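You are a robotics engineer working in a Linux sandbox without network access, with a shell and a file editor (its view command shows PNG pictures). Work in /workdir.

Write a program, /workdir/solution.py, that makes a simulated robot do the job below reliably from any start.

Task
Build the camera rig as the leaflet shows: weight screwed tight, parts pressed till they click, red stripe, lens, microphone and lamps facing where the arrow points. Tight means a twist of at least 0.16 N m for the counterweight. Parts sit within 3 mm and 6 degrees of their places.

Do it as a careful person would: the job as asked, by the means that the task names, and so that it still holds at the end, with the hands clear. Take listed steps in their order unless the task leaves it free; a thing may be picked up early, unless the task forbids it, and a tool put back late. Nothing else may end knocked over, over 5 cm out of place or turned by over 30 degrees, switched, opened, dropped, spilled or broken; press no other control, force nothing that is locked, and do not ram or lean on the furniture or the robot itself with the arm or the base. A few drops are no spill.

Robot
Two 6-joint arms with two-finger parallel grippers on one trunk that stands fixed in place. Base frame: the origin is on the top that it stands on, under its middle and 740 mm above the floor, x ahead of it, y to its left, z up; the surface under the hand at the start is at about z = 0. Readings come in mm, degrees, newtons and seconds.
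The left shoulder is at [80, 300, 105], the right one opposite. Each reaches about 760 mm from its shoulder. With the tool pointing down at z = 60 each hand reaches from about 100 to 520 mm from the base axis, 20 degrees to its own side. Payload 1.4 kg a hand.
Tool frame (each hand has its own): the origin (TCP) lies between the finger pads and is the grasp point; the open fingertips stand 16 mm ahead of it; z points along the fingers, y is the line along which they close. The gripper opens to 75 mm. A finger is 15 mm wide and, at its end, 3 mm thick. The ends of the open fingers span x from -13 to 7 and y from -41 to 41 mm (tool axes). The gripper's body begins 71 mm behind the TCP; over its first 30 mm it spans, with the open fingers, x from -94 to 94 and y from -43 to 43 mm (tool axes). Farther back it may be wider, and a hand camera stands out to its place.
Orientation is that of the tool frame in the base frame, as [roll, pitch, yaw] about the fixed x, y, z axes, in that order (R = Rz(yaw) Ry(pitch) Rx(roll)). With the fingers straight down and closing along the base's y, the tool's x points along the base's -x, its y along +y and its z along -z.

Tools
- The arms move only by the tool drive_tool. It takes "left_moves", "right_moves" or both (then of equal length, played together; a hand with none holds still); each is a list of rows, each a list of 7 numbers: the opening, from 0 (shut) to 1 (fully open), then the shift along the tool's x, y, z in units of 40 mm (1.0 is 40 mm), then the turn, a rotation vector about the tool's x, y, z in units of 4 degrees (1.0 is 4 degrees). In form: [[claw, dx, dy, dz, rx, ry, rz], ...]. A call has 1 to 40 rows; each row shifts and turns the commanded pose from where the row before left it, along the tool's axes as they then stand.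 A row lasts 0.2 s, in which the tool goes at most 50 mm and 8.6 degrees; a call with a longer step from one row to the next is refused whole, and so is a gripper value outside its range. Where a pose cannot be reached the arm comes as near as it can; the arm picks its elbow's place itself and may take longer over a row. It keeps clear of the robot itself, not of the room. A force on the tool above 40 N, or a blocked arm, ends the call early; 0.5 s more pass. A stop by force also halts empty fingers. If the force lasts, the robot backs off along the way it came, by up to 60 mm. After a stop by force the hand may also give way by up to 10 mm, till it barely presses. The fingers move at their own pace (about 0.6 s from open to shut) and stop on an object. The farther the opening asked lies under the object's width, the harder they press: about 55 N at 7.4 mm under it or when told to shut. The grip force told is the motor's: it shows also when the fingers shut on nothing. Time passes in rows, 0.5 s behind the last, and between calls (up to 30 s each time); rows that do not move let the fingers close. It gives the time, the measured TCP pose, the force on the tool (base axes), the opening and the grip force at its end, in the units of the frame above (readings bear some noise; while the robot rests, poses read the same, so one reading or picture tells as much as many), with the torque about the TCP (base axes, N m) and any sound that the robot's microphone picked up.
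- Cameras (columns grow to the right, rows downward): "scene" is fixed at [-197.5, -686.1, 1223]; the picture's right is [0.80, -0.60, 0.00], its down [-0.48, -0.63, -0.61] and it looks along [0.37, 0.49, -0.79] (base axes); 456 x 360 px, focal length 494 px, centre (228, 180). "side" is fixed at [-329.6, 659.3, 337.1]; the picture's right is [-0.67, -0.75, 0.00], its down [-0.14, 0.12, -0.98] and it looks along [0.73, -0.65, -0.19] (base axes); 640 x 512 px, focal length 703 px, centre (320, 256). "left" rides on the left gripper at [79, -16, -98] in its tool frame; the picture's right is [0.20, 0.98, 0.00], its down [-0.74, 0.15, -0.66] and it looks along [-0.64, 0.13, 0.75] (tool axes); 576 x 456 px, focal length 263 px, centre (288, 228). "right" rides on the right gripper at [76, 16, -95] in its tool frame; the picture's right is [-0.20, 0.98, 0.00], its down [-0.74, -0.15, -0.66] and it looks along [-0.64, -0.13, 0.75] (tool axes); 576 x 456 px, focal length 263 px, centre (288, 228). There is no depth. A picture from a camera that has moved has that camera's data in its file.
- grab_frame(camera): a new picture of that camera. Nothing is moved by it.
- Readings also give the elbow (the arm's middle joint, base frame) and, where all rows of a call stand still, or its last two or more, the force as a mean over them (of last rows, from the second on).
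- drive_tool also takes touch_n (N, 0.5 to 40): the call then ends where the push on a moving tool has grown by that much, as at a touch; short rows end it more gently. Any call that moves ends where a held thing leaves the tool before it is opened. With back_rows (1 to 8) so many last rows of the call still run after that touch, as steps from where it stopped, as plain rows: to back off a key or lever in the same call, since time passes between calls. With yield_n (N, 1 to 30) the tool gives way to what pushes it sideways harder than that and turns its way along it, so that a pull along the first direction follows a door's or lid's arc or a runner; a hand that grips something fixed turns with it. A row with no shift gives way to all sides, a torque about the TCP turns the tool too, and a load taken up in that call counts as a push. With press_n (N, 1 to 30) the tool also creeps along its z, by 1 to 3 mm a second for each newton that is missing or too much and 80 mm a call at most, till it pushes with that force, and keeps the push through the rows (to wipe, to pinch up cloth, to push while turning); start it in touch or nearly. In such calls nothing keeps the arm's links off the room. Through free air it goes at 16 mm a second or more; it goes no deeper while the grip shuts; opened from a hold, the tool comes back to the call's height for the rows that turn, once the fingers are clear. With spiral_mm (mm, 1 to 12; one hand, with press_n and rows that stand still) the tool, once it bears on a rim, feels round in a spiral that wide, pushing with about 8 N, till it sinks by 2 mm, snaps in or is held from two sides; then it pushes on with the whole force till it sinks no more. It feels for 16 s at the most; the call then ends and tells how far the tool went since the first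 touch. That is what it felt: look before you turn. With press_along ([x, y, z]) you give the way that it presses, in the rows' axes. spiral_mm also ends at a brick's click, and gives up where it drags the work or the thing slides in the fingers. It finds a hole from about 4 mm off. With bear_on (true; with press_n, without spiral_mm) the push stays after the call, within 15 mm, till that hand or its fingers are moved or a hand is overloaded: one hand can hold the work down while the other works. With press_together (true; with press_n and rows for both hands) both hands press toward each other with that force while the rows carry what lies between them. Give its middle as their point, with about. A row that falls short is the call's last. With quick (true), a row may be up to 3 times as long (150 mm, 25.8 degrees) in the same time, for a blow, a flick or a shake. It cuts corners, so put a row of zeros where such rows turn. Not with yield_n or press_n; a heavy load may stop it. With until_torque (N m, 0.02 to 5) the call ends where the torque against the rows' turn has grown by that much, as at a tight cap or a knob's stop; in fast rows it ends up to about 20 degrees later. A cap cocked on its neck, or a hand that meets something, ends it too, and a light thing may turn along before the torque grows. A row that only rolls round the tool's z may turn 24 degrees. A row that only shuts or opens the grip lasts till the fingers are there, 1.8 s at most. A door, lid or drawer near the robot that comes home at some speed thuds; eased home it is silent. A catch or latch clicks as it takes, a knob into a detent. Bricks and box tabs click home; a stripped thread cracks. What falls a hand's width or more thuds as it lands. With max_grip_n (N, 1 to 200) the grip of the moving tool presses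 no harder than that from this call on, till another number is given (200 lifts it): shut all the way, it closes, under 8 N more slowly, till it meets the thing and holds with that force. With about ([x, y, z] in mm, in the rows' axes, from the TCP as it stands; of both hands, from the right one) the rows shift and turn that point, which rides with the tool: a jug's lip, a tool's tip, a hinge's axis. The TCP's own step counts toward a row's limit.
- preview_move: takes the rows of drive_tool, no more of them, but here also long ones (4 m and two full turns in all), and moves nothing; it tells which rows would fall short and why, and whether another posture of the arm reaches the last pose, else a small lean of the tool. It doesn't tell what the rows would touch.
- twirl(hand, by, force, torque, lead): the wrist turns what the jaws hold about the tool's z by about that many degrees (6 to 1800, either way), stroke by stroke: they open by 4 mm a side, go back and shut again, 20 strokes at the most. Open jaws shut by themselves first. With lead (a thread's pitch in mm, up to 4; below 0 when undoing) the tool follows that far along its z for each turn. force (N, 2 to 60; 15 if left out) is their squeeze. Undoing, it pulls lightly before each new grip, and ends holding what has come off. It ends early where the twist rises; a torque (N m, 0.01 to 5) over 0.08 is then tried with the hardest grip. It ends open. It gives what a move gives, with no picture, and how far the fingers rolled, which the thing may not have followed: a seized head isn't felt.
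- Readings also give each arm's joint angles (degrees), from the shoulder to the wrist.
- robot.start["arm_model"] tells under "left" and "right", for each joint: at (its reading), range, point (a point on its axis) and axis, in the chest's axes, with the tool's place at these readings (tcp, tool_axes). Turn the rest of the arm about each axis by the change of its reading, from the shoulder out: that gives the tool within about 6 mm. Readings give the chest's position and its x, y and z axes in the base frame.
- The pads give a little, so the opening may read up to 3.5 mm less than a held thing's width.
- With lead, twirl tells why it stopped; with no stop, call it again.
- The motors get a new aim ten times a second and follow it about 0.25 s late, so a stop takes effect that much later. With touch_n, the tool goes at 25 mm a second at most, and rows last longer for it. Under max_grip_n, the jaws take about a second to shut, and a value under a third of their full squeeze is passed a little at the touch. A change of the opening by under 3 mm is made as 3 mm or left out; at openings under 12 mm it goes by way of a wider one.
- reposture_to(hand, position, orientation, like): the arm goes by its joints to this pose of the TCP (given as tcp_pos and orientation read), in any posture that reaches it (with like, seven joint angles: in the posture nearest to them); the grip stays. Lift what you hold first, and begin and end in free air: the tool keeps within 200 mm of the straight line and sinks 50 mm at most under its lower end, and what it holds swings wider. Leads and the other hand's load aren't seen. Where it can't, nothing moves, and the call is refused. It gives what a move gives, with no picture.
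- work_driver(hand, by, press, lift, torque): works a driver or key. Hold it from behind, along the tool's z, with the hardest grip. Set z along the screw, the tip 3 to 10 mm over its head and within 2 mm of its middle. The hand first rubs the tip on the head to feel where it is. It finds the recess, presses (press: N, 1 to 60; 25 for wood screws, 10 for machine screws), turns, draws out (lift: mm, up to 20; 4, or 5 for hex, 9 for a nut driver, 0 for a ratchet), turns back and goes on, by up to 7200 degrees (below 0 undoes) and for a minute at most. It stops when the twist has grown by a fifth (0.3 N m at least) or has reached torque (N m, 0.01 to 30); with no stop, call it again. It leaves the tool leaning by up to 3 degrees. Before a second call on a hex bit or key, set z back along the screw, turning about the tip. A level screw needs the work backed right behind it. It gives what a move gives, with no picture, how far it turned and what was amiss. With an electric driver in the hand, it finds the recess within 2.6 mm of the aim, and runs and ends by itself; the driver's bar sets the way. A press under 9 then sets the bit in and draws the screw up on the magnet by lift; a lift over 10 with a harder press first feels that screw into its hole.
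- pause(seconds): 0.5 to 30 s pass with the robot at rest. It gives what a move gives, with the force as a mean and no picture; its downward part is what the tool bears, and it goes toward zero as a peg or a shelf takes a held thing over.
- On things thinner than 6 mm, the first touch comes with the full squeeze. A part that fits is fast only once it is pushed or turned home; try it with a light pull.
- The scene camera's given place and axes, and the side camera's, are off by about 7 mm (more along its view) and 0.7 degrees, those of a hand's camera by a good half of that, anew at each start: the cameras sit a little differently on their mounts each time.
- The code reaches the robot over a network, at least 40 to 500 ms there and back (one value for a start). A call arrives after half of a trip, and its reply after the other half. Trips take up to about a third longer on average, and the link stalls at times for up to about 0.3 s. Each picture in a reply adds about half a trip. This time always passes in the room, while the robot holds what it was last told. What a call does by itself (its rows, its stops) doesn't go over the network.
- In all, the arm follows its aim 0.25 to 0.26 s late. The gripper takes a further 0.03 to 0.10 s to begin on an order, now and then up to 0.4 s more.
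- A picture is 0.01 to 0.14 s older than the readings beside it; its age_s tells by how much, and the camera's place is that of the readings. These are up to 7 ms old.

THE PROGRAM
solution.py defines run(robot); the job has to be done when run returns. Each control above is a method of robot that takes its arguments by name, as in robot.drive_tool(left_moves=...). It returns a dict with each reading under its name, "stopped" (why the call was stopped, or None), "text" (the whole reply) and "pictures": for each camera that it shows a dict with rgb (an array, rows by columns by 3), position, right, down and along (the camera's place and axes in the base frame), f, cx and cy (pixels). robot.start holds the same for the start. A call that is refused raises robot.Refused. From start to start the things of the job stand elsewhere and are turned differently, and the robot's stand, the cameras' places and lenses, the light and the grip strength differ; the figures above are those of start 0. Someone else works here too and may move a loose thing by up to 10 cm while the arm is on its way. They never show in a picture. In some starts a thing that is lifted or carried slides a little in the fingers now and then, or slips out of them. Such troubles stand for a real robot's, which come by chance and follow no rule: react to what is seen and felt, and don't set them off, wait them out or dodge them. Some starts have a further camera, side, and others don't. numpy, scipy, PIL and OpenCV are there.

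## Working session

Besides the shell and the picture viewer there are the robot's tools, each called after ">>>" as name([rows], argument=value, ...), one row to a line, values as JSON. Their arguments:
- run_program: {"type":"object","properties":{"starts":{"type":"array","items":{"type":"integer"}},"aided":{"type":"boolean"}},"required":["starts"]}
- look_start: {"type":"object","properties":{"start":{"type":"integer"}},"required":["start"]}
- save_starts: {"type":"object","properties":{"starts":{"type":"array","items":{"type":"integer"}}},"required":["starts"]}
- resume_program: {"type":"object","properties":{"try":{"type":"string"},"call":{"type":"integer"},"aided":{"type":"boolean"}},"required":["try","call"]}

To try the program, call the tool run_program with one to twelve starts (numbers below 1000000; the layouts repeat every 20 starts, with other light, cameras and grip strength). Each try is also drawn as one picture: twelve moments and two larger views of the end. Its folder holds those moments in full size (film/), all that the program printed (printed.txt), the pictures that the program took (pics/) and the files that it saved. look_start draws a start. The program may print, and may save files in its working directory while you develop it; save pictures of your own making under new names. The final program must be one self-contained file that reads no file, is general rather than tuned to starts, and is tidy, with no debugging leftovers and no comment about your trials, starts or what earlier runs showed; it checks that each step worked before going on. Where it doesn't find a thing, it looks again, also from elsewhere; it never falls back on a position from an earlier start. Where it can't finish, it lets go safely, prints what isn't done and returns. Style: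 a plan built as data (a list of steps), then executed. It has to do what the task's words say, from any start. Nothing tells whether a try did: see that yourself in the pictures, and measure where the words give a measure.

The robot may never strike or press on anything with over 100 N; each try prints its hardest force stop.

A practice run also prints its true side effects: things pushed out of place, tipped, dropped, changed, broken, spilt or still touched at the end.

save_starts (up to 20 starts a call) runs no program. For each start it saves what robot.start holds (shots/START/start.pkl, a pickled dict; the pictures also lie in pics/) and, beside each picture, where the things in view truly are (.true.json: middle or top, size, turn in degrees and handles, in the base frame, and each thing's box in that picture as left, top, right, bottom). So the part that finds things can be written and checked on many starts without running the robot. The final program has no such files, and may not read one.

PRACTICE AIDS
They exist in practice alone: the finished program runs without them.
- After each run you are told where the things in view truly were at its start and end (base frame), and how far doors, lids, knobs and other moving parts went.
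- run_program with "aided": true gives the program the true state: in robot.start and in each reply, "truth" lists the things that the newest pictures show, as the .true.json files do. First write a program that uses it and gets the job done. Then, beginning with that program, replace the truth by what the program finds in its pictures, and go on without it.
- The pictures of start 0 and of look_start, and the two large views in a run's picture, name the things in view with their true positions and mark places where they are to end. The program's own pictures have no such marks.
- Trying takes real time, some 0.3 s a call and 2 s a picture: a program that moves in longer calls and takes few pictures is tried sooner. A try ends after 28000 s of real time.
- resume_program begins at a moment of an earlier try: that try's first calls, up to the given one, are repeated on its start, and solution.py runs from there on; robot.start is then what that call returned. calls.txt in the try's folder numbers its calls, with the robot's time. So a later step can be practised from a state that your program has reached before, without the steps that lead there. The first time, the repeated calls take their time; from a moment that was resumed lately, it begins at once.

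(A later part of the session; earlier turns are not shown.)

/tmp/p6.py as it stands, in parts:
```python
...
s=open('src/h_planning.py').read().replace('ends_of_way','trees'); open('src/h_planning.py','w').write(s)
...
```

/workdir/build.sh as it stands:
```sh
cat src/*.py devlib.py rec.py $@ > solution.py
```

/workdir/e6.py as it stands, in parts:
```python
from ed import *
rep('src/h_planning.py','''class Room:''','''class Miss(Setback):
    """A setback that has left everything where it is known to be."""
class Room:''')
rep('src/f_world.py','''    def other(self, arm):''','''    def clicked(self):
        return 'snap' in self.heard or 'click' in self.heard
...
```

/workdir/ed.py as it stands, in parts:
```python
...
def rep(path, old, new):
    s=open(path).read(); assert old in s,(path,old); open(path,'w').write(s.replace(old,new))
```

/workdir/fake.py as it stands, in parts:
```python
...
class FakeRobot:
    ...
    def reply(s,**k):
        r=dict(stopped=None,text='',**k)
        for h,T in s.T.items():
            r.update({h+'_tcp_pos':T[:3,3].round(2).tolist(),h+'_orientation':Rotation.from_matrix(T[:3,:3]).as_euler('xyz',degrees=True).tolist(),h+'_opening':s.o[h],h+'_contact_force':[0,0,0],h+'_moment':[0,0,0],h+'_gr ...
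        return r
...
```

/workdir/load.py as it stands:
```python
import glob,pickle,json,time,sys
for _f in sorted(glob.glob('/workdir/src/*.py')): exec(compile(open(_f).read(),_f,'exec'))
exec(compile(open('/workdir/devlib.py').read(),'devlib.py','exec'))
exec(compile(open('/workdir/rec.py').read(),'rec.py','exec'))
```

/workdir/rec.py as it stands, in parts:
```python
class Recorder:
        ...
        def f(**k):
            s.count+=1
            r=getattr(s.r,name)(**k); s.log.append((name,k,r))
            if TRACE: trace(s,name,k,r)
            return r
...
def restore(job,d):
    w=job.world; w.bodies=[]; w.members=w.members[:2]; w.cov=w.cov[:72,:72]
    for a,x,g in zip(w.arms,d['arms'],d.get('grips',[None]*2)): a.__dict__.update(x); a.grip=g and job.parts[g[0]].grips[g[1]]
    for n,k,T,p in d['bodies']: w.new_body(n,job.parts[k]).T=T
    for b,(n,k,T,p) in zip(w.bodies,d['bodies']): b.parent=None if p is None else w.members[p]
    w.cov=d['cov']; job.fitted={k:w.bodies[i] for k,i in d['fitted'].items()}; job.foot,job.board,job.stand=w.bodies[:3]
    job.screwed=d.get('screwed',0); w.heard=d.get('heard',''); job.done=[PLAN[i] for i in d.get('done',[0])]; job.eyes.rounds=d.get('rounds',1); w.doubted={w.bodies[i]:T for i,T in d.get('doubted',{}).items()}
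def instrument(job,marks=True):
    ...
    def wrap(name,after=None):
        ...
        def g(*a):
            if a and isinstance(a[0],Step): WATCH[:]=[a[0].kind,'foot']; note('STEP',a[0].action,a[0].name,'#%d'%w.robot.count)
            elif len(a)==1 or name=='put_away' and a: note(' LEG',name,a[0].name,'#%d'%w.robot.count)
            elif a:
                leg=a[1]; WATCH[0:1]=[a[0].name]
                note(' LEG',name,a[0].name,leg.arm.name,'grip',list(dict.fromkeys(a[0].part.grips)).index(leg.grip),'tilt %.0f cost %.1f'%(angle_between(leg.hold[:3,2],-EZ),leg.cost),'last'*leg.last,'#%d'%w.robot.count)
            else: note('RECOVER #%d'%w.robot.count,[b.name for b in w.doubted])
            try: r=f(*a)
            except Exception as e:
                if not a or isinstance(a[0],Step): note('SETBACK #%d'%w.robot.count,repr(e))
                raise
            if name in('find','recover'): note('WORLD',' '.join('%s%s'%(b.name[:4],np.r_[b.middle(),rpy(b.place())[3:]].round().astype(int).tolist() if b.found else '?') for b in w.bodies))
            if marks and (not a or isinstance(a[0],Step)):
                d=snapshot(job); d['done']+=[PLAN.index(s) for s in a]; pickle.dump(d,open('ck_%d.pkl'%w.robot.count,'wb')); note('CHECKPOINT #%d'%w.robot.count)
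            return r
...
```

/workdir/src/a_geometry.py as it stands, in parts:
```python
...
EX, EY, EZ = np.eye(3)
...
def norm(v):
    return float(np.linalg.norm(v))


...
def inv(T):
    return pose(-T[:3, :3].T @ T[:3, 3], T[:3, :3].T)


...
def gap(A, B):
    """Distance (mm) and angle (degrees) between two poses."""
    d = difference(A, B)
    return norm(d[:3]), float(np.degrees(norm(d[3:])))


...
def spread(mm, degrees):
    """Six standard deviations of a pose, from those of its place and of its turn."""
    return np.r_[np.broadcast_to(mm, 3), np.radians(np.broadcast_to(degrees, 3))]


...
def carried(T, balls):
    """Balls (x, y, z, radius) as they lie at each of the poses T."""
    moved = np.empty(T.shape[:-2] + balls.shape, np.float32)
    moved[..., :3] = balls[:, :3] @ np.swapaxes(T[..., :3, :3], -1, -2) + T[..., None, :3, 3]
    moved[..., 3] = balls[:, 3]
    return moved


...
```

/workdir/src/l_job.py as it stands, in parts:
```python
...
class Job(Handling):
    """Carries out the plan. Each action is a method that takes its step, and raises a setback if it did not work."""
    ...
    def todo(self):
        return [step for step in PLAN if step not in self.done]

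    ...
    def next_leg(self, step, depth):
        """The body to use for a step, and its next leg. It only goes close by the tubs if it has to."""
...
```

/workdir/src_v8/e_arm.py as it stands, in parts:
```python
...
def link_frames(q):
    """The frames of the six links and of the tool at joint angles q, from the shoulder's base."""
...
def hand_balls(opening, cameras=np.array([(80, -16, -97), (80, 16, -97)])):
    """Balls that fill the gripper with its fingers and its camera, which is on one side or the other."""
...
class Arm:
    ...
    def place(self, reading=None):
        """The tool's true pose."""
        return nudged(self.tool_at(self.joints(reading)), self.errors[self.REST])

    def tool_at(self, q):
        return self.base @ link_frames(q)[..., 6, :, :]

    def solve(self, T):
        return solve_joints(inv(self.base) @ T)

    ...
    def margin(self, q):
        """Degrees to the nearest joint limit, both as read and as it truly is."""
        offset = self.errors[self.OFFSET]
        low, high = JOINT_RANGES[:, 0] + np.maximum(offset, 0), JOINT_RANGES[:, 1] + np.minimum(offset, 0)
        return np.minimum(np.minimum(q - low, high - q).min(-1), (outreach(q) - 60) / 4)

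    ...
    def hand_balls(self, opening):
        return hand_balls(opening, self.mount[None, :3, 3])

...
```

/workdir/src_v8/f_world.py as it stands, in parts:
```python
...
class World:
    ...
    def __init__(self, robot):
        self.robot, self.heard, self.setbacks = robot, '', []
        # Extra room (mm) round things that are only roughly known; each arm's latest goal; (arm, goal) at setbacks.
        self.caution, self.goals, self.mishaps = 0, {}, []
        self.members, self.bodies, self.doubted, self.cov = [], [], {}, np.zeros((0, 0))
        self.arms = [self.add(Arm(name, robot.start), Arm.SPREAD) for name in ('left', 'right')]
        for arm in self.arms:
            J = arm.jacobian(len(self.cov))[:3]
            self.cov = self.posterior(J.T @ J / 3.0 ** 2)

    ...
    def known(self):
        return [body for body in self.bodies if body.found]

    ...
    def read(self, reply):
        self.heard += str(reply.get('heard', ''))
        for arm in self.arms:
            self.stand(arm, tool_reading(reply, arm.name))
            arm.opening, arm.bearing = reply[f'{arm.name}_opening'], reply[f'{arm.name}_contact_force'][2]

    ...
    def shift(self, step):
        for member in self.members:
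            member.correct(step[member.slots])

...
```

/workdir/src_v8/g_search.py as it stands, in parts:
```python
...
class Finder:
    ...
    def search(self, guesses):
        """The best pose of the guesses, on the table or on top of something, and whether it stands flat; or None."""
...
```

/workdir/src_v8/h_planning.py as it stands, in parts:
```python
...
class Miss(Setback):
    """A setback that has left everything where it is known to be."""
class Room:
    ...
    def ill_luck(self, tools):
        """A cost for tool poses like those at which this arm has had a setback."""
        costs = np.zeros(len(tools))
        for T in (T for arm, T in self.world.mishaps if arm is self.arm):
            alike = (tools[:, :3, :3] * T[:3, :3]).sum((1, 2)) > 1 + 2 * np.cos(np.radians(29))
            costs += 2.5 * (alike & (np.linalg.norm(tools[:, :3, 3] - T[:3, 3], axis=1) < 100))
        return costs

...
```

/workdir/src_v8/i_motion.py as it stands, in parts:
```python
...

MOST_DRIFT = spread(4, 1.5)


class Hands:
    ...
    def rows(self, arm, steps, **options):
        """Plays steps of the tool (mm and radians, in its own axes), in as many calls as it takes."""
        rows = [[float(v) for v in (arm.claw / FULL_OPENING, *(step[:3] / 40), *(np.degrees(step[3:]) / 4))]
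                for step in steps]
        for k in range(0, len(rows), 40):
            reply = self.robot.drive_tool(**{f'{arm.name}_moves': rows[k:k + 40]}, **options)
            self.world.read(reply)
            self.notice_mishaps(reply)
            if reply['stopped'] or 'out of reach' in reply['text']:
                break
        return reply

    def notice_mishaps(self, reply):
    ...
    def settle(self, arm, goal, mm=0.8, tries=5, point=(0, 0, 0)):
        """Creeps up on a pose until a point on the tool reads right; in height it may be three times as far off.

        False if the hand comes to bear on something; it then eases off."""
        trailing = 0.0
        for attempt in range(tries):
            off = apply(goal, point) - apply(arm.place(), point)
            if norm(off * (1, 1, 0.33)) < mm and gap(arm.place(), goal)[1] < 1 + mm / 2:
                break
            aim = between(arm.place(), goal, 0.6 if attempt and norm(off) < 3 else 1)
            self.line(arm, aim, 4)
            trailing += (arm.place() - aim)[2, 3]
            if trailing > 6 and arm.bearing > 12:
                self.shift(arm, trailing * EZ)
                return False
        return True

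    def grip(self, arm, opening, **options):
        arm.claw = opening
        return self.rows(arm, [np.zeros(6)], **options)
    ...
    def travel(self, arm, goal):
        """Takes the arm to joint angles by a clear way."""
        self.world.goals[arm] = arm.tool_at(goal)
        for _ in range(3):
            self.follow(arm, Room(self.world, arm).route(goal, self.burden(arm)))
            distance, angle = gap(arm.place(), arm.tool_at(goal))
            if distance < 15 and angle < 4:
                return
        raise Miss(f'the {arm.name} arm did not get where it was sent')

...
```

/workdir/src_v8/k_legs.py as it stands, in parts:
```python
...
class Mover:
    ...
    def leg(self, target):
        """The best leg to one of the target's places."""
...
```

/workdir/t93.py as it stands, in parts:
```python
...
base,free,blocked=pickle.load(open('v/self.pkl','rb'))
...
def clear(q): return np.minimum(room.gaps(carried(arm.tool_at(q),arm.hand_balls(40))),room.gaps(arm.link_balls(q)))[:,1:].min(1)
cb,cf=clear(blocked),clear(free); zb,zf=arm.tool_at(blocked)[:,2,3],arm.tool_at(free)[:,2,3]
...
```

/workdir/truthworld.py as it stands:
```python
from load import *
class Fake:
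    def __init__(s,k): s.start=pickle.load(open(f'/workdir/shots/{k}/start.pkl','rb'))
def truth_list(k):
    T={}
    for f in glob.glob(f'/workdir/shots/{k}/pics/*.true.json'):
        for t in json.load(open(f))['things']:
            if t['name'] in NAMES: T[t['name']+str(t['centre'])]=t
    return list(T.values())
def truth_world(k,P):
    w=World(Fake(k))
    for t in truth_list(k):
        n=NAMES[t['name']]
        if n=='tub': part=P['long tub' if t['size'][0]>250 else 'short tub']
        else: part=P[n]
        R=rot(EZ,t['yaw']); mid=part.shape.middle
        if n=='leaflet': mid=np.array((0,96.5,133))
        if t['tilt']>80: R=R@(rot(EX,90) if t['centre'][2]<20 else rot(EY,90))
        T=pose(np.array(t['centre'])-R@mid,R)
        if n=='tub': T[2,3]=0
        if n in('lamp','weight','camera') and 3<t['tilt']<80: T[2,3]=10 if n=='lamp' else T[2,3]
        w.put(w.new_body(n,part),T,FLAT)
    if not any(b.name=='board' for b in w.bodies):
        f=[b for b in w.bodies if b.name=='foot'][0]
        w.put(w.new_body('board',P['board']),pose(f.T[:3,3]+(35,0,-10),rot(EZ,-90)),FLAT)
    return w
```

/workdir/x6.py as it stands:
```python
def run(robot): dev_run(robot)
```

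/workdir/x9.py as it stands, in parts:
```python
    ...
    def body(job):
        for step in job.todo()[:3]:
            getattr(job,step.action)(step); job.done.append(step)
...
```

```bash
cd /workdir; cat > t95.py <<'EOF'
exec(open('t93.py').read().split("print('allowed now")[0])
def local(q,balls,link):
    F=base@link_frames(q); return carried(inv(F[:,link])@F[:,6],balls) if 0 else carried(np.linalg.inv(F[:,link])@F[:,6],balls)
hb=arm.hand_balls(75)
def up(q):
    b=local(q,hb,1); z=np.clip(b[...,2],0,264); d=np.sqrt(b[...,0]**2+b[...,1]**2+(b[...,2]-z)**2)-b[...,3]; return d.min(1),d.argmin(1),b[np.arange(len(q)),d.argmin(1)]
own=ob&(blocked[:,2]>100)
db,ib,bb=up(blocked[own]); df,_,_=up(free[of])
print(np.percentile(db,[0,10,25,50,75,90,100]),np.percentile(df,[0,0.1,1,2,5,10,25]))
for t in (30,40,50,60,70,80): print(t,(db<t).sum(),len(db),(df<t).sum(),len(df))
for q,d,i,b,c in list(zip(blocked[own],db,ib,bb,cb[own]))[:400]:
    if d>65: print(q,round(d),hb[i],b[:3],round(c),arm.tool_at(q)[:3,3])
EOF
python3 t95.py | head -90
```

```text
[ 14.  21.  27.  46.  66.  86. 109.] [14. 24. 33. 41. 57. 72. 98.]
30 47 164 88 12947
40 63 164 242 12947
50 99 164 418 12947
60 110 164 777 12947
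70 128 164 1192 12947
80 140 164 1796 12947
[-96. -20. 130.  73. -29. -99.] 81 [-20.  48. -70.  16.] [ 86.  20. -40.] 25 [ 85. 135.  27.]
[ 52. -23. 130.  73. -10.  63.] 66 [  0. -48. -70.  16.] [ 71.  34. -25.] 25 [ 90. 449.  43.]
[ 53.   5. 115.  88. -16. -50.] 82 [  7.  45. -32.   8.] [86. 27. -4.] 25 [124. 406.  43.]
[ 68. -25. 139.  57.  -8.  88.] 90 [-41. -48. -70.  16.] [ 74.  15. -75.] 25 [ 63. 486.  12.]
[-48. -52. 147.  57.  -5. 102.] 70 [ -44.    0. -130.   35.] [ 94.   3. -48.] 14 [225. 201.  44.]
[-39.  45. 121.  94.  63. -42.] 109 [  0.  48. -70.  16.] [ 93. -83.  70.] 24 [66. 86. 57.]
[-15.  -8. 140.  62.  32. -61.] 77 [  0.  48. -70.  16.] [ 52. -64. -43.] 18 [131. 155.  15.]
[-39.  22. 135.  61.  63. -51.] 105 [  0.  48. -70.  16.] [ 84. -88.  -7.] 25 [52. 97. 40.]
[-87. -38. 137.  71. -54. -65.] 70 [  0.  48. -70.  16.] [ 50.  66. -21.] 14 [179. 182.  70.]
[ 44. -14. 155.  29. -77. -67.] 74 [ -44.    0. -180.   35.] [103. -13. -35.] 15 [ 43. 498.  15.]
[-64. -56. 152.  23. -17. -15.] 92 [ -44.    0. -180.   35.] [126.  -4. -19.] 16 [198. 101.  76.]
[-28.  -6. 129.  86.  49. 113.] 66 [  0. -48. -70.  16.] [ 70. -34. -28.] 19 [115. 159.  35.]
[-75.   2. 125.  79. -45. -56.] 68 [  89.  -16. -107.   24.] [ 71. -43. -41.] 9 [179. 213.  32.]
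[ 50. -23. 131.  74. -14.  65.] 66 [  0. -48. -70.  16.] [ 66.  42. -23.] 25 [ 84. 451.  46.]
[-59.  14. 112.  87.  15. -27.] 99 [  7.  45. -32.   8.] [105. -18.  -6.] 25 [ 76. 156.  41.]
[ 35. -19. 144.  21. -52.  23.] 73 [  89.  -16. -107.   24.] [ 42.  69. -53.] 12 [140. 527.  48.]
[-71.  30. 119.  97. -39. -74.] 67 [  6.  48. -56.  11.] [65. 42. 31.] 8 [149. 260.  35.]
[ 78.   8. 116.  87.   2. -68.] 86 [  7.  45. -32.   8.] [ 86. -34. -13.] 25 [131. 413.  30.]
[ 51.  11. 115.  89.  -5. -43.] 74 [  7.  44. -21.   6.] [ 77.   9. -16.] 4 [140. 374.  35.]
[-42. -31. 140.  44. -30. -25.] 74 [  89.  -16. -107.   24.] [ 42. -32. -83.] 5 [250. 220.  32.]
[ 94. -23. 156.  -3.  73.   8.] 104 [  89.  -16. -107.   24.] [  30.  -56. -112.] 9 [204. 486.  62.]
[-56.  26. 114.  70.  55.   7.] 78 [  89.  -16. -107.   24.] [ 89. -49.  63.] 8 [45. 82. 21.]
[ 98. -12. 136.  69.  48. -52.] 82 [-20.  48. -70.  16.] [ 68. -64. -27.] 25 [188. 434.  73.]
[ 90. -31. 124.  86.  -8. -95.] 66 [-36.  47. -44.   9.] [ 71.   5. -26.] 25 [ 82. 444.  72.]
[-21.  46. 115.  90.  29. -47.] 97 [  0.  48. -70.  16.] [103. -46.  42.] 24 [105. 167.  13.]
[-52. -44. 152.   8.  65.  10.] 95 [  89.  -16. -107.   24.] [  30.  -51. -103.] 10 [ 62.  56. 113.]
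[-54.  25. 127.  84. -32.  49.] 66 [-20. -48. -70.  16.] [72. 40. -1.] 3 [194. 313.  36.]
[ 94.  28. 142.  52.  69. -73.] 104 [ -44.    0. -155.   35.] [138. -11.  -9.] 11 [222. 427.  27.]
[ 65. -40. 144.  53.   8. -96.] 86 [-62.  48. -70.  16.] [ 50.  -1. -89.] 25 [200. 444.  34.]
[ 68.  19. 113.  91.   8. -41.] 77 [  7.  44. -21.   6.] [ 80. -21.  -7.] 11 [147. 379.  36.]
[  8.  21. 134.  79. -61.  70.] 77 [-82. -48. -70.  16.] [ 64.  59. -34.] 7 [151. 481.  66.]
[ 31.   7. 136.  67. -65.  71.] 100 [-62. -48. -70.  16.] [ 83.  73. -35.] 25 [ 92. 515.  78.]
[-90.  -4. 127.  73. -20.  85.] 90 [-62. -48. -70.  16.] [100.  13. -33.] 1 [157. 148.  26.]
[ 31.  32. 117.  88. -36. -54.] 84 [  89.  -16. -107.   24.] [ 89. -61.   4.] 21 [ 99. 402.   7.]
[-50. -52. 148.  34. -19. -26.] 88 [  89.  -16. -107.   24.] [  14.  -50. -100.] 18 [228. 155.  57.]
[-47. -39. 146.  52.  52.  70.] 82 [ -44.    0. -155.   35.] [114.  -9. -22.] 10 [ 86. 115.  36.]
[ 89. -13. 134.  70.  42. 101.] 81 [-20. -48. -70.  16.] [ 76. -41. -46.] 25 [143. 440.  10.]
[-66.  27. 112.  89.  -8. -48.] 85 [  7.  44. -21.   6.] [ 90.  12. -10.] 5 [ 92. 203.  11.]
[-14.  -1. 136.  69.  46. -22.] 67 [  0.  48. -70.  16.] [ 54. -50. -38.] 9 [111. 153.  45.]
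[ 39.  19. 114.  93.   4.  65.] 75 [  7. -42. -12.   5.] [ 75.  19. -17.] 5 [122. 390.  26.]
[ 79.  21. 125.  78.  37. -60.] 98 [-20.  48. -70.  16.] [100. -55.  -2.] 25 [209. 386.  23.]
[ 82.  -7. 134.  74.  42. -86.] 66 [-82.  48. -70.  16.] [ 60. -34. -44.] 16 [221. 405.  60.]
[-84. -22. 134.  70. -22.  87.] 70 [-62. -48. -70.  16.] [ 68.  17. -50.] 25 [178. 168.  41.]
[-73.  35. 116.  91. -38.  62.] 103 [-62. -48. -70.  16.] [115.  29.  14.] 25 [222. 225.  34.]
[-60.  24. 119.  93. -23.  70.] 76 [-47. -47. -44.   9.] [79. 30.  0.] 21 [195. 271.  40.]
[ 56.   8. 128.  37. -60.   2.] 91 [  89.  -16. -107.   24.] [ 99.  45. -37.] 25 [ 55. 553.  25.]
```

```bash
cd /workdir; cat t52.py | head -40; cat fake.py | head -50; cat src/c_parts.py | sed -n 1,151p
```

```text
# planning-only runs from found worlds; SW=probability of a swing in the fingers
import cal, os, warnings; warnings.simplefilter("ignore")
from fake import *
cv2.setNumThreads(1)
SW=float(os.environ.get('SW',0)); SEED=int(os.environ.get('SEED',0))
def blind_job(run):
    d=pickle.load(open(f'v/found_{run}.pkl','rb')); f=FakeRobot(d['start']); job=Job(Recorder(f)); f.job=job; restore(job,d); w=job.world; job.done=PLAN[:1]
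    for a in w.arms: f.T[a.name]=a.reading; a.claw=0; f.o[a.name]=0.
    rng=np.random.default_rng(SEED); E=job.eyes
    def check(arms,bodies,*a):
        for b in bodies:
            if b.held and rng.random()<SW:
                b.T=shifted(turned(b.T,rot(EY,rng.normal(0,16)),np.zeros(3)),rng.normal(0,3,3)*(1,0,1)); note('   SWING',b.name)
        return []
    E.check=check; E.follow=lambda *a:True; E.view=lambda *a:None; E.look_again=lambda *a:w.doubted.clear(); job.inspect=lambda s:None
    instrument(job,False); return job,f
if __name__=='__main__':
  for run in sys.argv[1:]:
    LINES.clear(); job,f=blind_job(run); t=time.time()
    try: job.work()
    except Exception:
        import traceback; print(traceback.format_exc()[-600:])
    open(f'v/plan_{run}.txt','w').write('\n'.join(LINES))
    legs=''.join({'take':'t','put_down':'p','hand_over':'H','press_on_top':'P','put_away':'A'}.get(l.split()[1],'') if l.startswith(' LEG') else ' ' if l.startswith('STEP') else '~' if 'SWING' in l else '' for l in LINES)
    print(run,job.world.robot.count,'clock %.0f cpu %.0f'%(f.clock,time.time()-t),legs,flush=True)
from truthworld import *
class FakeRobot:
    class Refused(Exception): pass
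    def __init__(s,start): s.start=start; s.T={h:tool_reading(start,h) for h in('left','right')}; s.o={'left':75.,'right':75.}; s.job=None; s.clock=0; s.least={}
    def reply(s,**k):
        r=dict(stopped=None,text='',**k)
        for h,T in s.T.items():
            r.update({h+'_tcp_pos':T[:3,3].round(2).tolist(),h+'_orientation':Rotation.from_matrix(T[:3,:3]).as_euler('xyz',degrees=True).tolist(),h+'_opening':s.o[h],h+'_contact_force':[0,0,0],h+'_moment':[0,0,0],h+'_grip_force':0})
        return r
    def pause(s,seconds): return s.reply()
    def drive_tool(s,**k):
        extra={}
        for a in s.job.world.arms:
            rows=k.get(a.name+'_moves',[]); assert len(rows)<=40
            for row in rows:
                assert norm(row[1:4])*40<=50 and norm(row[4:])*4<=8.6 and 0<=row[0]<=1,row
                T=nudged(s.T[a.name],np.r_[np.array(row[1:4])*40,np.radians(np.array(row[4:])*4)]); s.clock+=.2
                q=solve_joints(inv(a.given_base)@T)
                if np.minimum(q-JOINT_RANGES[:,0],JOINT_RANGES[:,1]-q).min()<-1:
                    r=s.reply(); r['text']='out of reach %s'%q.round(); say('   OUT OF REACH',a.name,q.round()); return r
                s.T[a.name]=T
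            if rows:
                claw=rows[-1][0]*75; held=s.job.world.held_by(a)
                if claw>0: s.o[a.name]=claw
                elif not held and len(rows)==1 and not any(rows[0]) and s.o[a.name]>3: s.o[a.name]=a.grip.width-.4 if 'max_grip_n' in k else 47.5
                elif not held and s.o[a.name]!=47.5 and max(map(norm,rows))>.2: s.o[a.name]=0.
                if len(rows)==2 and rows[0]==rows[1] and any(rows[0][1:]): extra['heard']='snap'
        s.clock+=.7
        r=s.reply(**extra)
        if 'until_torque' in k: s.n=getattr(s,'n',0)+1
        if getattr(s,'n',0)>5: r['left_moment']=r['right_moment']=[0,0,.5]
        return r
    def grab_frame(s,camera):
        w=s.job.world; a=w.arms[camera=='right']; p=dict(s.start['pictures'][camera]); C=s.T[camera]@a.given_mount
        true=a.place(s.T[camera])@a.mount; img=np.zeros((456*2,576*2,3),np.uint8); img[:]=COLOURS['other']; polys=[]
        for b in w.known():
            T=inv(true)@b.place()
            for so in b.shape.solids:
                for pl,f in zip(so.planes,so.faces):
                    P=apply(T,so.swollen(f,pl[:3]))
                    if (T[:3,:3]@pl[:3])@P[0]>=0: continue
                    Q=[]
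                    for u,v in zip(P,np.roll(P,-1,0)):
                        if u[2]>10: Q.append(u)
                        if (u[2]>10)!=(v[2]>10): Q.append(u+(v-u)*(10-u[2])/(v[2]-u[2]))
                    if len(Q)>2: Q=np.array(Q); polys.append(({'board':1e5,'foot':1e4*(so is b.shape.solids[0])}.get(b.name,0)+norm(P.mean(0)),Q,PALETTE[so.stuff]))
        for d,Q,c in sorted(polys,key=lambda x:-x[0]):
            cv2.fillConvexPoly(img,(((Q[:,:2]/Q[:,2:]*p['f']+[p['cx'],p['cy']])*2-.5)*16).round().astype(np.int32),c.tolist(),cv2.LINE_8,4)
        p.update(rgb=cv2.resize(img,(576,456),interpolation=cv2.INTER_AREA),position=C[:3,3],right=C[:3,0],down=C[:3,1],along=C[:3,2])
        return dict(stopped=None,text='',pictures={camera:p})


# ---------------------------------------------------------------- the things on the table

BOARD_TOP = 10.0
SLOTS = ((0, -25, 4), (0, 25, 4))


class Grip:
    """A way to pinch a part: the pads' middle, the axis they close along and the width there.

    shallow lists how far the pads may stay back. step is the angle between the tilts that are tried.
    dip is for a part that lies flat: how far the fingertips go on down, to rest on the table beside it."""

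    def __init__(self, point, axis, width, cost=0.0, shallow=(0, 4, 8), step=15, dip=0):
        self.point, self.axis, self.width = np.array(point, float), axis, width
        self.cost, self.shallow, self.step, self.dip = cost, shallow, step, dip

    def opening(self, room):
        """How far to open the fingers, given the room that the narrowest opening would leave outside them."""
        return min(self.width + np.clip(room + 4, 8, 24), FULL_OPENING)

    def poses(self):
        """Tool poses in the part's frame, all round the closing axis, each with its cost."""
        for tilt, flip, back in itertools.product(np.arange(-180, 180, self.step), (1, -1), self.shallow):
            z, y = rot(self.axis, tilt) @ -EZ, flip * self.axis
            yield (pose(self.point - back * z, np.c_[cross(y, z), y, z]),
                   self.cost + 0.08 * back + 0.5 * (min(abs(tilt), 90) / 60) ** 2)


class Part:
    """A kind of thing, in its own frame: x is its width, -y its front, z = 0 its underside."""

    def __init__(self, solids, grips=(), turns=1, crown=None, guards=None):
        """turns is its symmetry about z, and crown the place on its top where it may be pressed.

        guards stand for a roughly known thing when keeping clear of it."""
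        self.shape, self.crown = Shape(solids), crown
        self.symmetries = np.array([pose(R=rot(EZ, 360 * k / turns)) for k in range(turns)])
        self.exact = guards is None
        self.boxes = guards or [(pose(), s.corners.min(0), s.corners.max(0), s.rounding) for s in solids]
        self.skin = Skin(self.shape)
        points = np.r_[self.skin.points, self.shape.rims[::8], self.shape.corners[::1 + len(self.shape.corners) // 60]]
        self.balls = np.pad(np.maximum(points, (-np.inf, -np.inf, 0)), ((0, 0), (0, 1)))
        grasps = [(grip, T, cost) for grip in grips for T, cost in grip.poses() if self.admits(grip, T, -T[:3, 2])]
        self.rises = np.array([self.admits(grip, T, EZ) for grip, T, _ in grasps])
        self.grips = [grip for grip, _, _ in grasps]
        self.grasps = np.array([T for _, T, _ in grasps])
        self.costs = np.array([cost for _, _, cost in grasps])

    def admits(self, grip, T, way):
        """Whether the hand can come to this grasp from a direction and shut without meeting the part elsewhere."""
        coming = [(grip.opening(room), back) for room in (0, 20) for back in (15, 35)]
        for opening, back in [(grip.width + 5, 0), *coming]:
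            balls = carried(shifted(T, back * way), hand_balls(opening))
            if (self.shape.clearance(balls[:, :3]) - balls[:, 3]).min() < 1.5:
                return False
        return True

    def stray(self, A, B):
        """How far any point of the part lies apart at two poses, leaving its symmetry aside."""
        points = carried(B @ self.symmetries, self.balls)[..., :3]
        return np.linalg.norm(points - apply(A, self.balls[:, :3]), axis=2).max(1).min()

    def settled(self, T):
        """The pose in which the part comes to rest when it is let go at T, a little askew."""
        points, up = apply(T, self.balls[:, :3]), max(np.r_[T[:3, :3].T, -T[:3, :3].T], key=lambda axis: axis[2])
        return turned(T, turn_between(up, EZ), points[points[:, 2].argmin()])

    def with_grasp(self, hold, grip):
        """This part with one more grasp, listed last."""
        part = copy.copy(self)
        part.grips, part.grasps = self.grips + [grip], np.r_[self.grasps, [hold]]
        part.rises, part.costs = np.r_[self.rises, self.admits(grip, hold, EZ)], np.r_[self.costs, 0]
        return part

    def room_beside(self, hold, grip):
        """For each grasp, the gap between that hand and another one that has the part at a pose."""
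        other, room = carried(hold, hand_balls(grip.opening(6))), np.full(len(self.grasps), -1.0)
        for own in dict.fromkeys(self.grips):
            index = np.flatnonzero([own is each for each in self.grips] & (self.grasps[:, :3, 2] @ hold[:3, 2] < 0.3))
            room[index] = apart(carried(self.grasps[index], hand_balls(own.opening(6))), other)
        return np.minimum(room, 15)


def tub(length, height, cloth):
    """A tub with a heap of cloth in it, which has a colour but no edges to go by."""
    bends = [(np.sign(np.cos(t)), np.sign(np.sin(t)), t) for t in np.radians(np.arange(12) * 30 + 15)]
    rings = [[(sx * (length / 2 - 20) + r * np.cos(t), sy * 63 + r * np.sin(t), z) for sx, sy, t in bends]
             for r, z in ((16, 0), (20.7, height))]
    heap = box(120, 100, (height - 2, height + 1), cloth)
    heap.edges = heap.edges[:0]
    guards = [(pose(), (-x, -y, 0), (x, y, z), 4) for x, y, z in
              ((length / 2 - 1, 70, height), (length / 2 - 13, 82, height), (length / 2 - 45, 60, 2 * height - 22))]
    return Part([Solid(rings, 'plastic'), heap], turns=2, guards=guards)


def leaflet():
    face = Solid([[(x, 0, 0), (x, 150, 265), (x, 153, 263), (x, 4, 0)] for x in (-210, 210)], 'print')
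    return Part([face], guards=[(pose(R=rot(EX, -29.5)), (-210, 0, 0), (210, 60, 305), 8)])


def make_parts():
    arrow = [[(0, -76.6, z), (16.3, -55.5, z), (-16.3, -55.5, z)] for z in (16.8, 17.2)]
    channels = [box(sorted((side * x0, side * x1)), (-12.3, y), (40.3, 87.8), 'black')
                for side in (-1, 1) for x0, x1, y in ((31.8, 35, -3.8), (27, 31.8, -9.5))]
    stand = [box(80, 84, (0, 4), 'brown'), box(80, (-42, -27.3), (4, 16), 'brown'),
             box(80, (27.3, 42), (4, 16), 'brown'), box(80, 45.4, (4, 16), 'brown')]
    return {
        'board': Part([box(799, 299, (0, BOARD_TOP), 'white', 2)], turns=2),
        'foot': Part([box(149.6, 179.6, (-1, 17), 'black', 3.6), *peg(0, -15, (17, 35.3), 14, 14),
                      lathe([(17, 4.3), (30, 4.3), (31, 3.3)], 'steel', (0, 62), sides=12), Solid(arrow, 'red')]),
        'weight': Part([lathe([(0, 23), (1, 24), (8.2, 24)], 'chrome'), lathe([(8.2, 24.1), (24, 24.1)], 'black'),
                        lathe([(24, 24), (30, 24), (32, 22)], 'steel')],
                       [Grip((0, 0, 20), EY, 48, shallow=(0, 6))], turns=24),
        'column': Part([box(25.3, 25.3, (0, 99.4), 'blue', 1), *peg(0, 0, (99.4, 109.7), 16, 16)],
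                       [Grip((0, 0, 78), EY, 26, shallow=(0, 7))], turns=4, crown=(0, 0, 109.7)),
        'rail': Part([box(280, 30, (-0.3, 16.1), 'black', 2.4), *peg(0, 0, (16.1, 24.5), 21.5, 15.8),
                      *peg(115, 0, (16.1, 27.8), 12, 12), *peg(-115, 0, (16.1, 27.8), 12, 12),
                      box(278.6, (-15.2, -14.8), (5.8, 10.2), 'red')],
                     [Grip((0, 0, 17), EY, 30, shallow=(1.5, 4, 7))], crown=(0, 0, 24.5)),
        'camera': Part([box(100, (-20.3, 19.5), (0, 65.4), 'black', 4.5), *peg(0, -0.4, (65.4, 73.5), 12, 12),
                        lathe([(65.4, 7.8), (70.2, 7.8)], 'mirror', (35.4, 1.6), sides=16),
                        lathe([(70.2, 7.8), (71.2, 6.8)], 'steel', (35.4, 1.6), sides=16),
                        lathe([(65.4, 3.9), (68.4, 3.9)], 'red', (-36, -4.5), sides=12),
                        lathe([(-20.3, 24.7), (-58, 24.7)], 'black', (8.2, 34.4), 'y'),
                        lathe([(-54, 25), (-51.4, 25)], 'red', (8.2, 34.4), 'y')],
                       [Grip((-33, 0, 50), EY, 40, shallow=(0, 8)), Grip((8.2, -38, 38), EX, 50, 0.5, shallow=(0,))],
                       crown=(0, -0.4, 73.5)),
        'microphone': Part([box(21.4, 29, (0, 19), 'red', 1),
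                            lathe([(-44.3, 10.7), (-37.4, 14.8), (-3.3, 14.8)], 'foam', (0, 29.8), 'y', 16),
                            lathe([(-3.3, 10.4), (31.4, 10.4)], 'black', (0, 29.8), 'y', 16)],
                           [Grip((0, -12, 30), EX, 30, shallow=(0, 6)), Grip((0, 10, 26), EX, 21, shallow=(0, 6))],
                           crown=(0, 6, 40.2)),
        'lamp': Part([box(27.5, 27.5, (0, 40.3), 'black', 1.5), box(69.8, (-3.8, 11.9), (40.3, 96), 'black', 1.8),
                      box(58.6, (-4.2, -3.8), (44.3, 91.8), 'panel'), *channels,
                      box(70, (-12.3, -3.8), (40.3, 43.8), 'black')],
                     [Grip((0, 4, 84), EY, 16, shallow=(0, 6)), Grip((0, 0, 20), EX, 27.5, 0.3, shallow=(0, 6)),
                      Grip((0, 0, 20), EY, 27.5, 0.3, shallow=(0, 6)), Grip((0, 2, 72), EX, 70, 7, shallow=(0, 8))],
                     crown=(0, 4, 96)),
        'filter': Part([box(62, 4, (0, 54.4), 'orange'), box(23.4, 4, (54.4, 69.8), 'orange')],
                       [Grip((0, 0, 67), EY, 4, shallow=(0, 4), step=7.5),
                        Grip((0, 0, 68), EX, 23.4, shallow=(4, 8), step=7.5),
                        Grip((24, 0, 40), EY, 4, shallow=(0,), step=7.5), Grip((0, 0, 6), EY, 4, shallow=(0,)),
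                        Grip((0, 0, 42), EX, 62, 0.5, shallow=(4,), step=7.5),
                        Grip((0, 0, 30), EX, 62, 8, shallow=(15.5, 16.5), dip=4),
                        Grip((0, 0, 63), EX, 23.4, 9, shallow=(15.5, 16.5), dip=4)], turns=2),
        'stand': Part(stand, turns=2),
        'leaflet': leaflet(),
        'laundry tub': tub(280, 70, 'orange'), 'towel tub': tub(220, 60, 'blue'), 'napkin tub': tub(280, 60, 'cloth'),
    }
```

```bash
cd /workdir; cat > t96.py <<'EOF'
import cal, os, warnings; warnings.simplefilter("ignore")
from fake import *
d=pickle.load(open('runs/024_start208/ck_591.pkl','rb')); f=FakeRobot(d['start']); job=Job(Recorder(f)); f.job=job; restore(job,d); w=job.world
step=job.todo()[0]
for k in range(6):
    t=time.time()
    try: body,leg=job.next_leg(step,step.depth+2)
    except Setback as e: print(e); break
    T=body.place()@leg.like@leg.take; q=leg.arm.solve(T)
    print(leg.arm.name,list(dict.fromkeys(body.part.grips)).index(leg.grip),'cost %.1f'%leg.cost,q.round(),T[:3,3].round(),'->',leg.place[:3,3].round(),leg.place[:3,2].round(1),leg.arm.solve(leg.place@leg.hold).round(),'%.0f s'%(time.time()-t))
    w.mishaps+=[(leg.arm,T)]*100; w.setbacks.append(step)
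EOF
python3 t96.py; grep -ln "dropped\|SIDES_DOWN" t*.py
```

```text
left 3 cost 21.7 [-65. -20. 143.  11.  12.  10.] [150.  32.  21.] -> [308. 414.  10.] [0. 0. 1.] [ 54.  22.  95.  87.  39. -56.] 2 s
left 3 cost 271.6 [-65. -20. 143.  11.  12.  10.] [150.  32.  21.] -> [355. 384.  10.] [0. 0. 1.] [ 43.  27.  87.  88.  40. -60.] 2 s
left 3 cost 521.5 [-65. -20. 143.  11.  12.  10.] [150.  32.  21.] -> [340. 378.  10.] [0. 0. 1.] [ 43.  26.  90.  89.  39. -56.] 2 s
left 3 cost 771.7 [-65. -20. 143.  11.  12.  10.] [150.  32.  21.] -> [366. 368.  10.] [0. 0. 1.] [ 38.  31.  82.  91.  39. -56.] 3 s
left 3 cost 1021.6 [-65. -20. 143.  11.  12.  10.] [150.  32.  21.] -> [317. 382.  10.] [0. 0. 1.] [ 46.  25.  91.  91.  37. -51.] 3 s
left 3 cost 1271.6 [-65. -20. 143.  11.  12.  10.] [150.  32.  21.] -> [309. 397.  10.] [0. 0. 1.] [ 51.  21.  96.  87.  39. -55.] 2 s
```

```bash
cd /workdir; grep -ho "joint [^)]*)" runs/02*/trace.txt runs/019*/trace.txt | sort | uniq -c | sort -rn | head; cat > t97.py <<'EOF'
exec(open('t93.py').read().split("cb,cf=clear")[0])
from scipy.optimize import minimize
Q,Y=[],[]
for run in ('025_start0','025_start1'):
    base,out=pickle.load(open('runs/%s/self.pkl'%run,'rb'))
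    for path,text in out:
        if 'other arm' in text: continue
        m=re.search(r'short: row ([\d, ]+)',text); bad=[int(v)-1 for v in m.group(1).split(',')] if m else []
        for k in range(14,40): Q.append(path[k]); Y.append(k in bad)
Q,Y=np.array(Q),np.array(Y); ok=(clear(Q)>1)&(arm.tool_at(Q)[:,2,3]>5)&(arm.margin(Q)>0)&(Q[:,2]>95); Q,Y=Q[ok],Y[ok]; print(len(Q),Y.sum())
f=Q[:,2]+0.5*Q[:,3]
for a in range(140,195,5): s=(f>=a)&(f<a+5); print(a,s.sum(),'%.2f'%Y[s].mean())
F=link_frames(Q); U=np.linalg.inv(F[:,1])@F[:,6]; B=np.linalg.inv(F[:,0])@F[:,6]
def d(M,p,c,lo,hi):
    X=M[:,:3,:3]@p+M[:,:3,3]-c; X[:,2]-=np.clip(X[:,2],lo,hi); return np.linalg.norm(X,axis=1)
def model(x):
    return np.array([d(U,x[0:3],np.r_[x[3],0,0],x[4],264)-x[5],d(U,x[6:9],np.r_[x[9],0,0],x[10],264)-x[11],d(B,x[12:15],np.r_[x[15],0,0],-105,0)-x[16]])
def loss(x):
    m=-8*np.log(np.exp(-model(x)/8).sum(0)); return np.logaddexp(0,np.where(Y,m,-m)/4).sum()
x=minimize(loss,[79,-16,-98,0,0,60,-30,0,-70,0,0,120,-30,0,-70,0,130.],method='L-BFGS-B',options=dict(maxiter=150)).x
print(x); m=model(x); print(collections.Counter(m.argmin(0)[Y]))
for t in (0,5,10,15,20): print(t,'recall %.2f'%(m.min(0)[Y]<t).mean(),'false',(m.min(0)[~Y]<t).sum())
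EOF
time OMP_NUM_THREADS=1 OPENBLAS_NUM_THREADS=1 python3 t97.py
```

```text
30777 617
140 3727 0.00
145 4602 0.00
150 4403 0.00
155 3608 0.01
160 2669 0.06
165 1715 0.12
170 782 0.19
175 266 0.17
180 50 0.06
185 6 0.00
190 0 nan
[ -15.   -5. -153.  150.   35.    5.   75.  -17. -114.  -48.  -52.   89.  -37.    1.  -78.   75.   73.]
Counter({np.int64(0): 262, np.int64(2): 206, np.int64(1): 149})
0 recall 0.31 false 109
5 recall 0.56 false 351
10 recall 0.71 false 889
15 recall 0.79 false 1838
20 recall 0.88 false 3152/workdir/t97.py:12: RuntimeWarning: Mean of empty slice.
  for a in range(140,195,5): s=(f>=a)&(f<a+5); print(a,s.sum(),'%.2f'%Y[s].mean())
numpy/_core/_methods.py:144: RuntimeWarning: invalid value encountered in scalar divide
  ret = ret.dtype.type(ret / rcount)

real	0m44.809s
user	0m41.943s
sys	0m1.573s
```

```bash
cd /workdir; grep -o "row [0-9]*: joint[^{]*" runs/*/trace.txt | cut -c1-160 | tail -12; python3 - <<'EOF'
from ed import *
rep('src/i_motion.py',"""            self.notice_mishaps(reply)
""","""            self.notice_mishaps(reply)
            if "robot's body" in reply['text']:
                self.world.goals[arm] = arm.place(), np.inf
""")
rep('src/i_motion.py',"self.world.goals[arm] = arm.tool_at(goal)","self.world.goals[arm] = arm.tool_at(goal), MISHAP_COST")
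rep('src/i_motion.py',"""                self.shift(arm, trailing * EZ)
                return False
        return True
""","""                self.shift(arm, trailing * EZ)
                return False
        if gap(arm.place(), goal)[0] > 15:
            raise Miss(f'the {arm.name} hand was kept from where it was sent')
        return True
""")
rep('src/i_motion.py',"MOST_DRIFT = spread(4, 1.5)\n","MOST_DRIFT = spread(4, 1.5)\nMISHAP_COST = 2.5\n")
rep('src/h_planning.py','''        """A cost for tool poses like those at which this arm has had a setback."""
        costs = np.zeros(len(tools))
        for T in (T for arm, T in self.world.mishaps if arm is self.arm):
            alike = (tools[:, :3, :3] * T[:3, :3]).sum((1, 2)) > 1 + 2 * np.cos(np.radians(29))
            costs += 2.5 * (alike & (np.linalg.norm(tools[:, :3, 3] - T[:3, 3], axis=1) < 100))
''','''        """A cost for tool poses like those at which this arm has had a setback."""
        costs = np.zeros(len(tools))
        for T, cost in (mishap for arm, mishap in self.world.mishaps if arm is self.arm):
            alike = (tools[:, :3, :3] * T[:3, :3]).sum((1, 2)) > 1 + 2 * np.cos(np.radians(29))
            costs[alike & (np.linalg.norm(tools[:, :3, 3] - T[:3, 3], axis=1) < 100)] += cost
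''')
rep('src/f_world.py',"""        # Extra room (mm) round things that are only roughly known; each arm's latest goal; (arm, goal) at setbacks.
        self.caution, self.goals, self.mishaps = 0, {}, []
""","""        # Extra room (mm) round things that are only roughly known.
        self.caution = 0
        # Each arm's latest goal, with what it will cost to go there again after a setback; and those that had one.
        self.goals, self.mishaps = {}, []
""")
EOF
sed -i 's/w.mishaps+=\[(leg.arm,T)\]\*100/w.mishaps+=[(leg.arm,(T,np.inf))]/' t96.py; python3 t96.py; grep -n "goals\|mishaps" src/*.py *.py
```

```text
runs/015_start2/trace.txt:row 1: joint 4 at its end (1 is at the shoulder); short by 5.0 mm and 1.0 degrees) | stops so far: 1, the hardest at 41 N  
runs/015_start2/trace.txt:row 1: joint 4 at its end (1 is at the shoulder); short by 5.0 mm and 1.0 degrees) | stops so far: 1, the hardest at 41 N  
runs/015_start2/trace.txt:row 1: joint 4 at its end (1 is at the shoulder); short by 7.0 mm and 1.0 degrees) | stops so far: 1, the hardest at 41 N  
runs/015_start2/trace.txt:row 1: joint 4 at its end (1 is at the shoulder); short by 7.0 mm and 1.0 degrees) | stops so far: 1, the hardest at 41 N  
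runs/015_start2/trace.txt:row 1: joint 4 at its end (1 is at the shoulder); short by 6.0 mm and 1.0 degrees) | stops so far: 1, the hardest at 41 N  
runs/015_start2/trace.txt:row 1: joint 4 at its end (1 is at the shoulder); short by 5.0 mm and 1.0 degrees) | stops so far: 1, the hardest at 41 N  
runs/015_start2/trace.txt:row 1: joint 4 at its end (1 is at the shoulder); short by 5.0 mm and 1.0 degrees) | stops so far: 1, the hardest at 41 N  
runs/015_start2/trace.txt:row 1: joint 4 at its end (1 is at the shoulder); short by 5.0 mm and 1.0 degrees) | stops so far: 1, the hardest at 41 N  
runs/015_start2/trace.txt:row 1: joint 4 at its end (1 is at the shoulder); short by 4.0 mm and 1.0 degrees) | stops so far: 1, the hardest at 41 N  
runs/015_start2/trace.txt:row 1: joint 4 at its end (1 is at the shoulder); short by 5.0 mm and 1.0 degrees) | stops so far: 1, the hardest at 41 N  
runs/015_start2/trace.txt:row 1: joint 4 at its end (1 is at the shoulder); short by 4.0 mm and 1.0 degrees) | stops so far: 1, the hardest at 41 N  
runs/018_start125/trace.txt:row 3: joint 4 at its end (1 is at the shoulder); short by 6.0 mm and 2.0 degrees)  
left 3 cost 21.7 [-65. -20. 143.  11.  12.  10.] [150.  32.  21.] -> [308. 414.  10.] [0. 0. 1.] [ 54.  22.  95.  87.  39. -56.] 2 s
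left 3 cost 13.7 [-69.   3. 112.  49.   4.  10.] [150.  29.  23.] -> [256. 388.  10.] [0. 0. 1.] [ 76.  14. 136.  63.  71. -56.] 6 s
right 3 cost 14.4 [ 80.  43.  60.  93.   5. -20.] [150.  29.  23.] -> [249. 335.  10.] [0. 0. 1.] [76. 45. 69. -9.  9.  3.] 6 s
right 1 cost 18.7 [ 70.   7. 107.  54.  -7. -29.] [160. -26.  21.] -> [393. -81.  24.] [0.3 1.  0. ] [ 35.  31.  73.  64.  -9. -36.] 5 s
left 1 cost 18.4 [-73.  42.  62.  89.  -1.   7.] [160. -26.  21.] -> [182.  10.  14.] [-0.7  0.7  0. ] [-62.  33.  78.  84.   4. -14.] 5 s
right 1 cost 19.1 [ 59. -11. 133.  22. -27. -32.] [161. -29.  19.] -> [ 158. -149.   14.] [-0.2  1.   0. ] [ 36. -30. 143.  46. -41. -60.] 4 s
src/f_world.py:50:        self.goals, self.mishaps = {}, []
src/h_planning.py:149:        for T, cost in (mishap for arm, mishap in self.world.mishaps if arm is self.arm):
src/i_motion.py:22:            self.notice_mishaps(reply)
src/i_motion.py:24:                self.world.goals[arm] = arm.place(), np.inf
src/i_motion.py:29:    def notice_mishaps(self, reply):
src/i_motion.py:134:        self.world.goals[arm] = arm.tool_at(goal), MISHAP_COST
src/l_job.py:523:                self.world.mishaps.clear()
src/l_job.py:527:                self.world.mishaps += self.world.goals.items()
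src/l_job.py:530:            self.world.goals.clear()
solution.py:933:        self.caution, self.goals, self.mishaps = 0, {}, []
solution.py:1586:        for T in (T for arm, T in self.world.mishaps if arm is self.arm):
solution.py:1670:            self.notice_mishaps(reply)
solution.py:1675:    def notice_mishaps(self, reply):
solution.py:1778:        self.world.goals[arm] = arm.tool_at(goal)
solution.py:2745:                self.world.mishaps.clear()
solution.py:2749:                self.world.mishaps += self.world.goals.items()
solution.py:2752:            self.world.goals.clear()
t96.py:11:    w.mishaps+=[(leg.arm,(T,np.inf))]; w.setbacks.append(step)
```

```bash
cd /workdir; for r in 024_start205 024_start218; do n=$(grep -n "SETBACK.*over its peg" runs/$r/trace.txt | head -1 | cut -d: -f1); echo $r; sed -n "$((n-26)),$((n))p" runs/$r/trace.txt | grep -v " look " | cut -c1-200; done
```

```text
024_start205
     CHECK column moved [0.2, -0.0, -0.0, -0.1, 0.0, 0.1] est [302.6, 12.4, 102.9, 0.1, 0.4, -89.8] true [303.0, 13.0, 100.0] y -180.0 t 2
  #189 drive l 1  [304.1, 24.4, 122.3] F [2.2, -2.1, 2.3] o 25.5   {colu 303 13 100 y-180 t2} {foot 319 13 28 y-90 t0}
  #190 drive l 1  [304.2, 24.3, 122.2] F [-1.8, 0.6, -0.8] o 25.5   {colu 303 13 100 y-180 t2} {foot 319 13 28 y-90 t0}
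  #191 drive l 1  [304.0, 22.9, 122.3] F [0.0, 0.9, -0.4] o 25.5   {colu 303 11 101 y-180 t3} {foot 319 13 28 y-90 t0}
  #192 drive l 1  [304.5, 23.0, 122.1] F [1.0, 0.6, 2.6] o 25.5   {colu 303 11 100 y-180 t3} {foot 319 13 28 y-90 t0}
  #193 drive l 7  [304.4, 18.2, 119.4] F [0.3, 0.5, 14.4] o 25.5   {colu 304 8 100 y-180 t0} {foot 319 13 28 y-90 t0}
  #194 drive l 1  [304.6, 17.5, 119.2] F [-4.5, 3.7, 8.4] o 25.5   {colu 304 8 100 y-180 t1} {foot 319 13 28 y-90 t0}
  #195 drive l 6 {'press_n': 8, 'spiral_mm': 7} [301.7, 20.2, 117.8] F [-0.5, -0.47, 8.88] o 25.5 M [-0.05, -0.12, -0.02] the left tool went since the first touch: [-4.6, -0.1, -0.5]  {colu 301 8 100 
  #196 drive l 1  [300.7, 22.9, 117.9] F [-0.2, -1.6, -1.2] o 25.5   {colu 299 12 100 y179 t4} {foot 319 13 28 y-90 t0}
     CHECK column moved [-8.9, 0.2, -0.1, 0.1, 6.1, 0.4] est [299.5, 11.1, 100.2, 3.0, 2.0, -90.8] true [299.0, 12.0, 100.0] y 179.0 t 4
     ENTERED [-1.0, -1.4, 18.6, 2.8, 2.0, -1.2] of 18.3
     CHECK column moved [-0.1, -0.0, -0.0, -0.0, 0.2, 0.1] est [299.5, 10.9, 100.1, 3.0, 2.1, -90.7] true [299.0, 12.0, 100.0] y 179.0 t 4
  #201 drive l 4  [290.3, 34.0, 136.7] F [-1.2, 0.5, -3.1] o 25.5   {colu 289 25 116 y179 t6} {foot 319 13 28 y-90 t0}
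     CHECK column moved [-0.1, 0.0, 0.0, 0.0, -0.1, 0.0] est [288.4, 24.5, 116.8, 0.0, 5.5, -90.3] true [289.0, 25.0, 116.0] y 179.0 t 6
SETBACK #202 Miss('the column did not go over its peg')
024_start218
     CHECK camera moved [-0.2, -0.0, -0.0, -0.0, 0.0, -0.0] est [286.0, -175.5, 189.0, 0.7, 0.5, -91.7] true [290.0, -166.0, 188.0] y -92.0 t 1
  #216 drive l 1  [307.3, -138.3, 208.3] F [6.1, -7.5, 1.9] o 39.7   {came 290 -167 188 y-91 t0} {foot 325 -167 28 y-90 t0}
  #217 drive l 1  [306.7, -138.9, 209.5] F [-2.4, 1.3, -5.5] o 39.7   {came 288 -168 191 y-92 t0} {foot 325 -167 28 y-90 t0}
  #218 drive l 7  [306.2, -140.6, 206.9] F [2.7, -2.6, 5.7] o 39.7   {came 289 -169 189 y-92 t1} {foot 325 -167 28 y-90 t0}
  #219 drive l 1  [306.7, -140.8, 207.1] F [-4.4, 5.2, -5.1] o 39.7   {came 289 -169 190 y-92 t1} {foot 325 -167 28 y-90 t0}
  #220 drive l 6 {'press_n': 8, 'spiral_mm': 7} [312.0, -145.9, 203.6] F [-0.1, 2.16, 7.21] o 39.7 M [0.24, 0.16, -0.05] the left tool went since the first touch: [4.8, -3.5, -0.6]  {came 294 -174 192
  #221 drive l 1  [312.3, -146.1, 204.1] F [-5.2, 6.9, 5.3] o 39.7   {came 294 -175 192 y-93 t5} {foot 325 -167 28 y-90 t0}
     CHECK camera moved [0.1, 0.1, 0.0, 0.1, 0.0, -0.1] est [289.7, -184.2, 192.0, -1.8, -4.9, -93.2] true [294.0, -175.0, 191.0] y -93.0 t 5
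     ENTERED [11.7, 2.5, 11.5, -1.7, -4.8, -2.0] of 8.4
     CHECK camera moved [0.0, 0.0, -0.0, 0.0, 0.1, -0.0] est [290.1, -184.6, 191.9, -1.6, -4.9, -93.2] true [295.0, -176.0, 191.0] y -93.0 t 5
  #226 drive l 4  [319.0, -140.6, 212.7] F [-5.2, 4.6, -7.8] o 39.7   {came 300 -170 195 y-92 t1} {foot 325 -167 28 y-90 t0}
     CHECK camera moved [-0.0, -0.0, 0.1, -0.0, 0.0, 0.1] est [296.5, -178.5, 196.1, -0.6, -0.9, -91.6] true [300.0, -170.0, 195.0] y -92.0 t 1
SETBACK #227 Miss('the camera did not go over its peg')
```

```bash
cd /workdir; bash build.sh x6.py; python3 -c "import ast;ast.parse(open('solution.py').read())"
```

```text
(no output)
```

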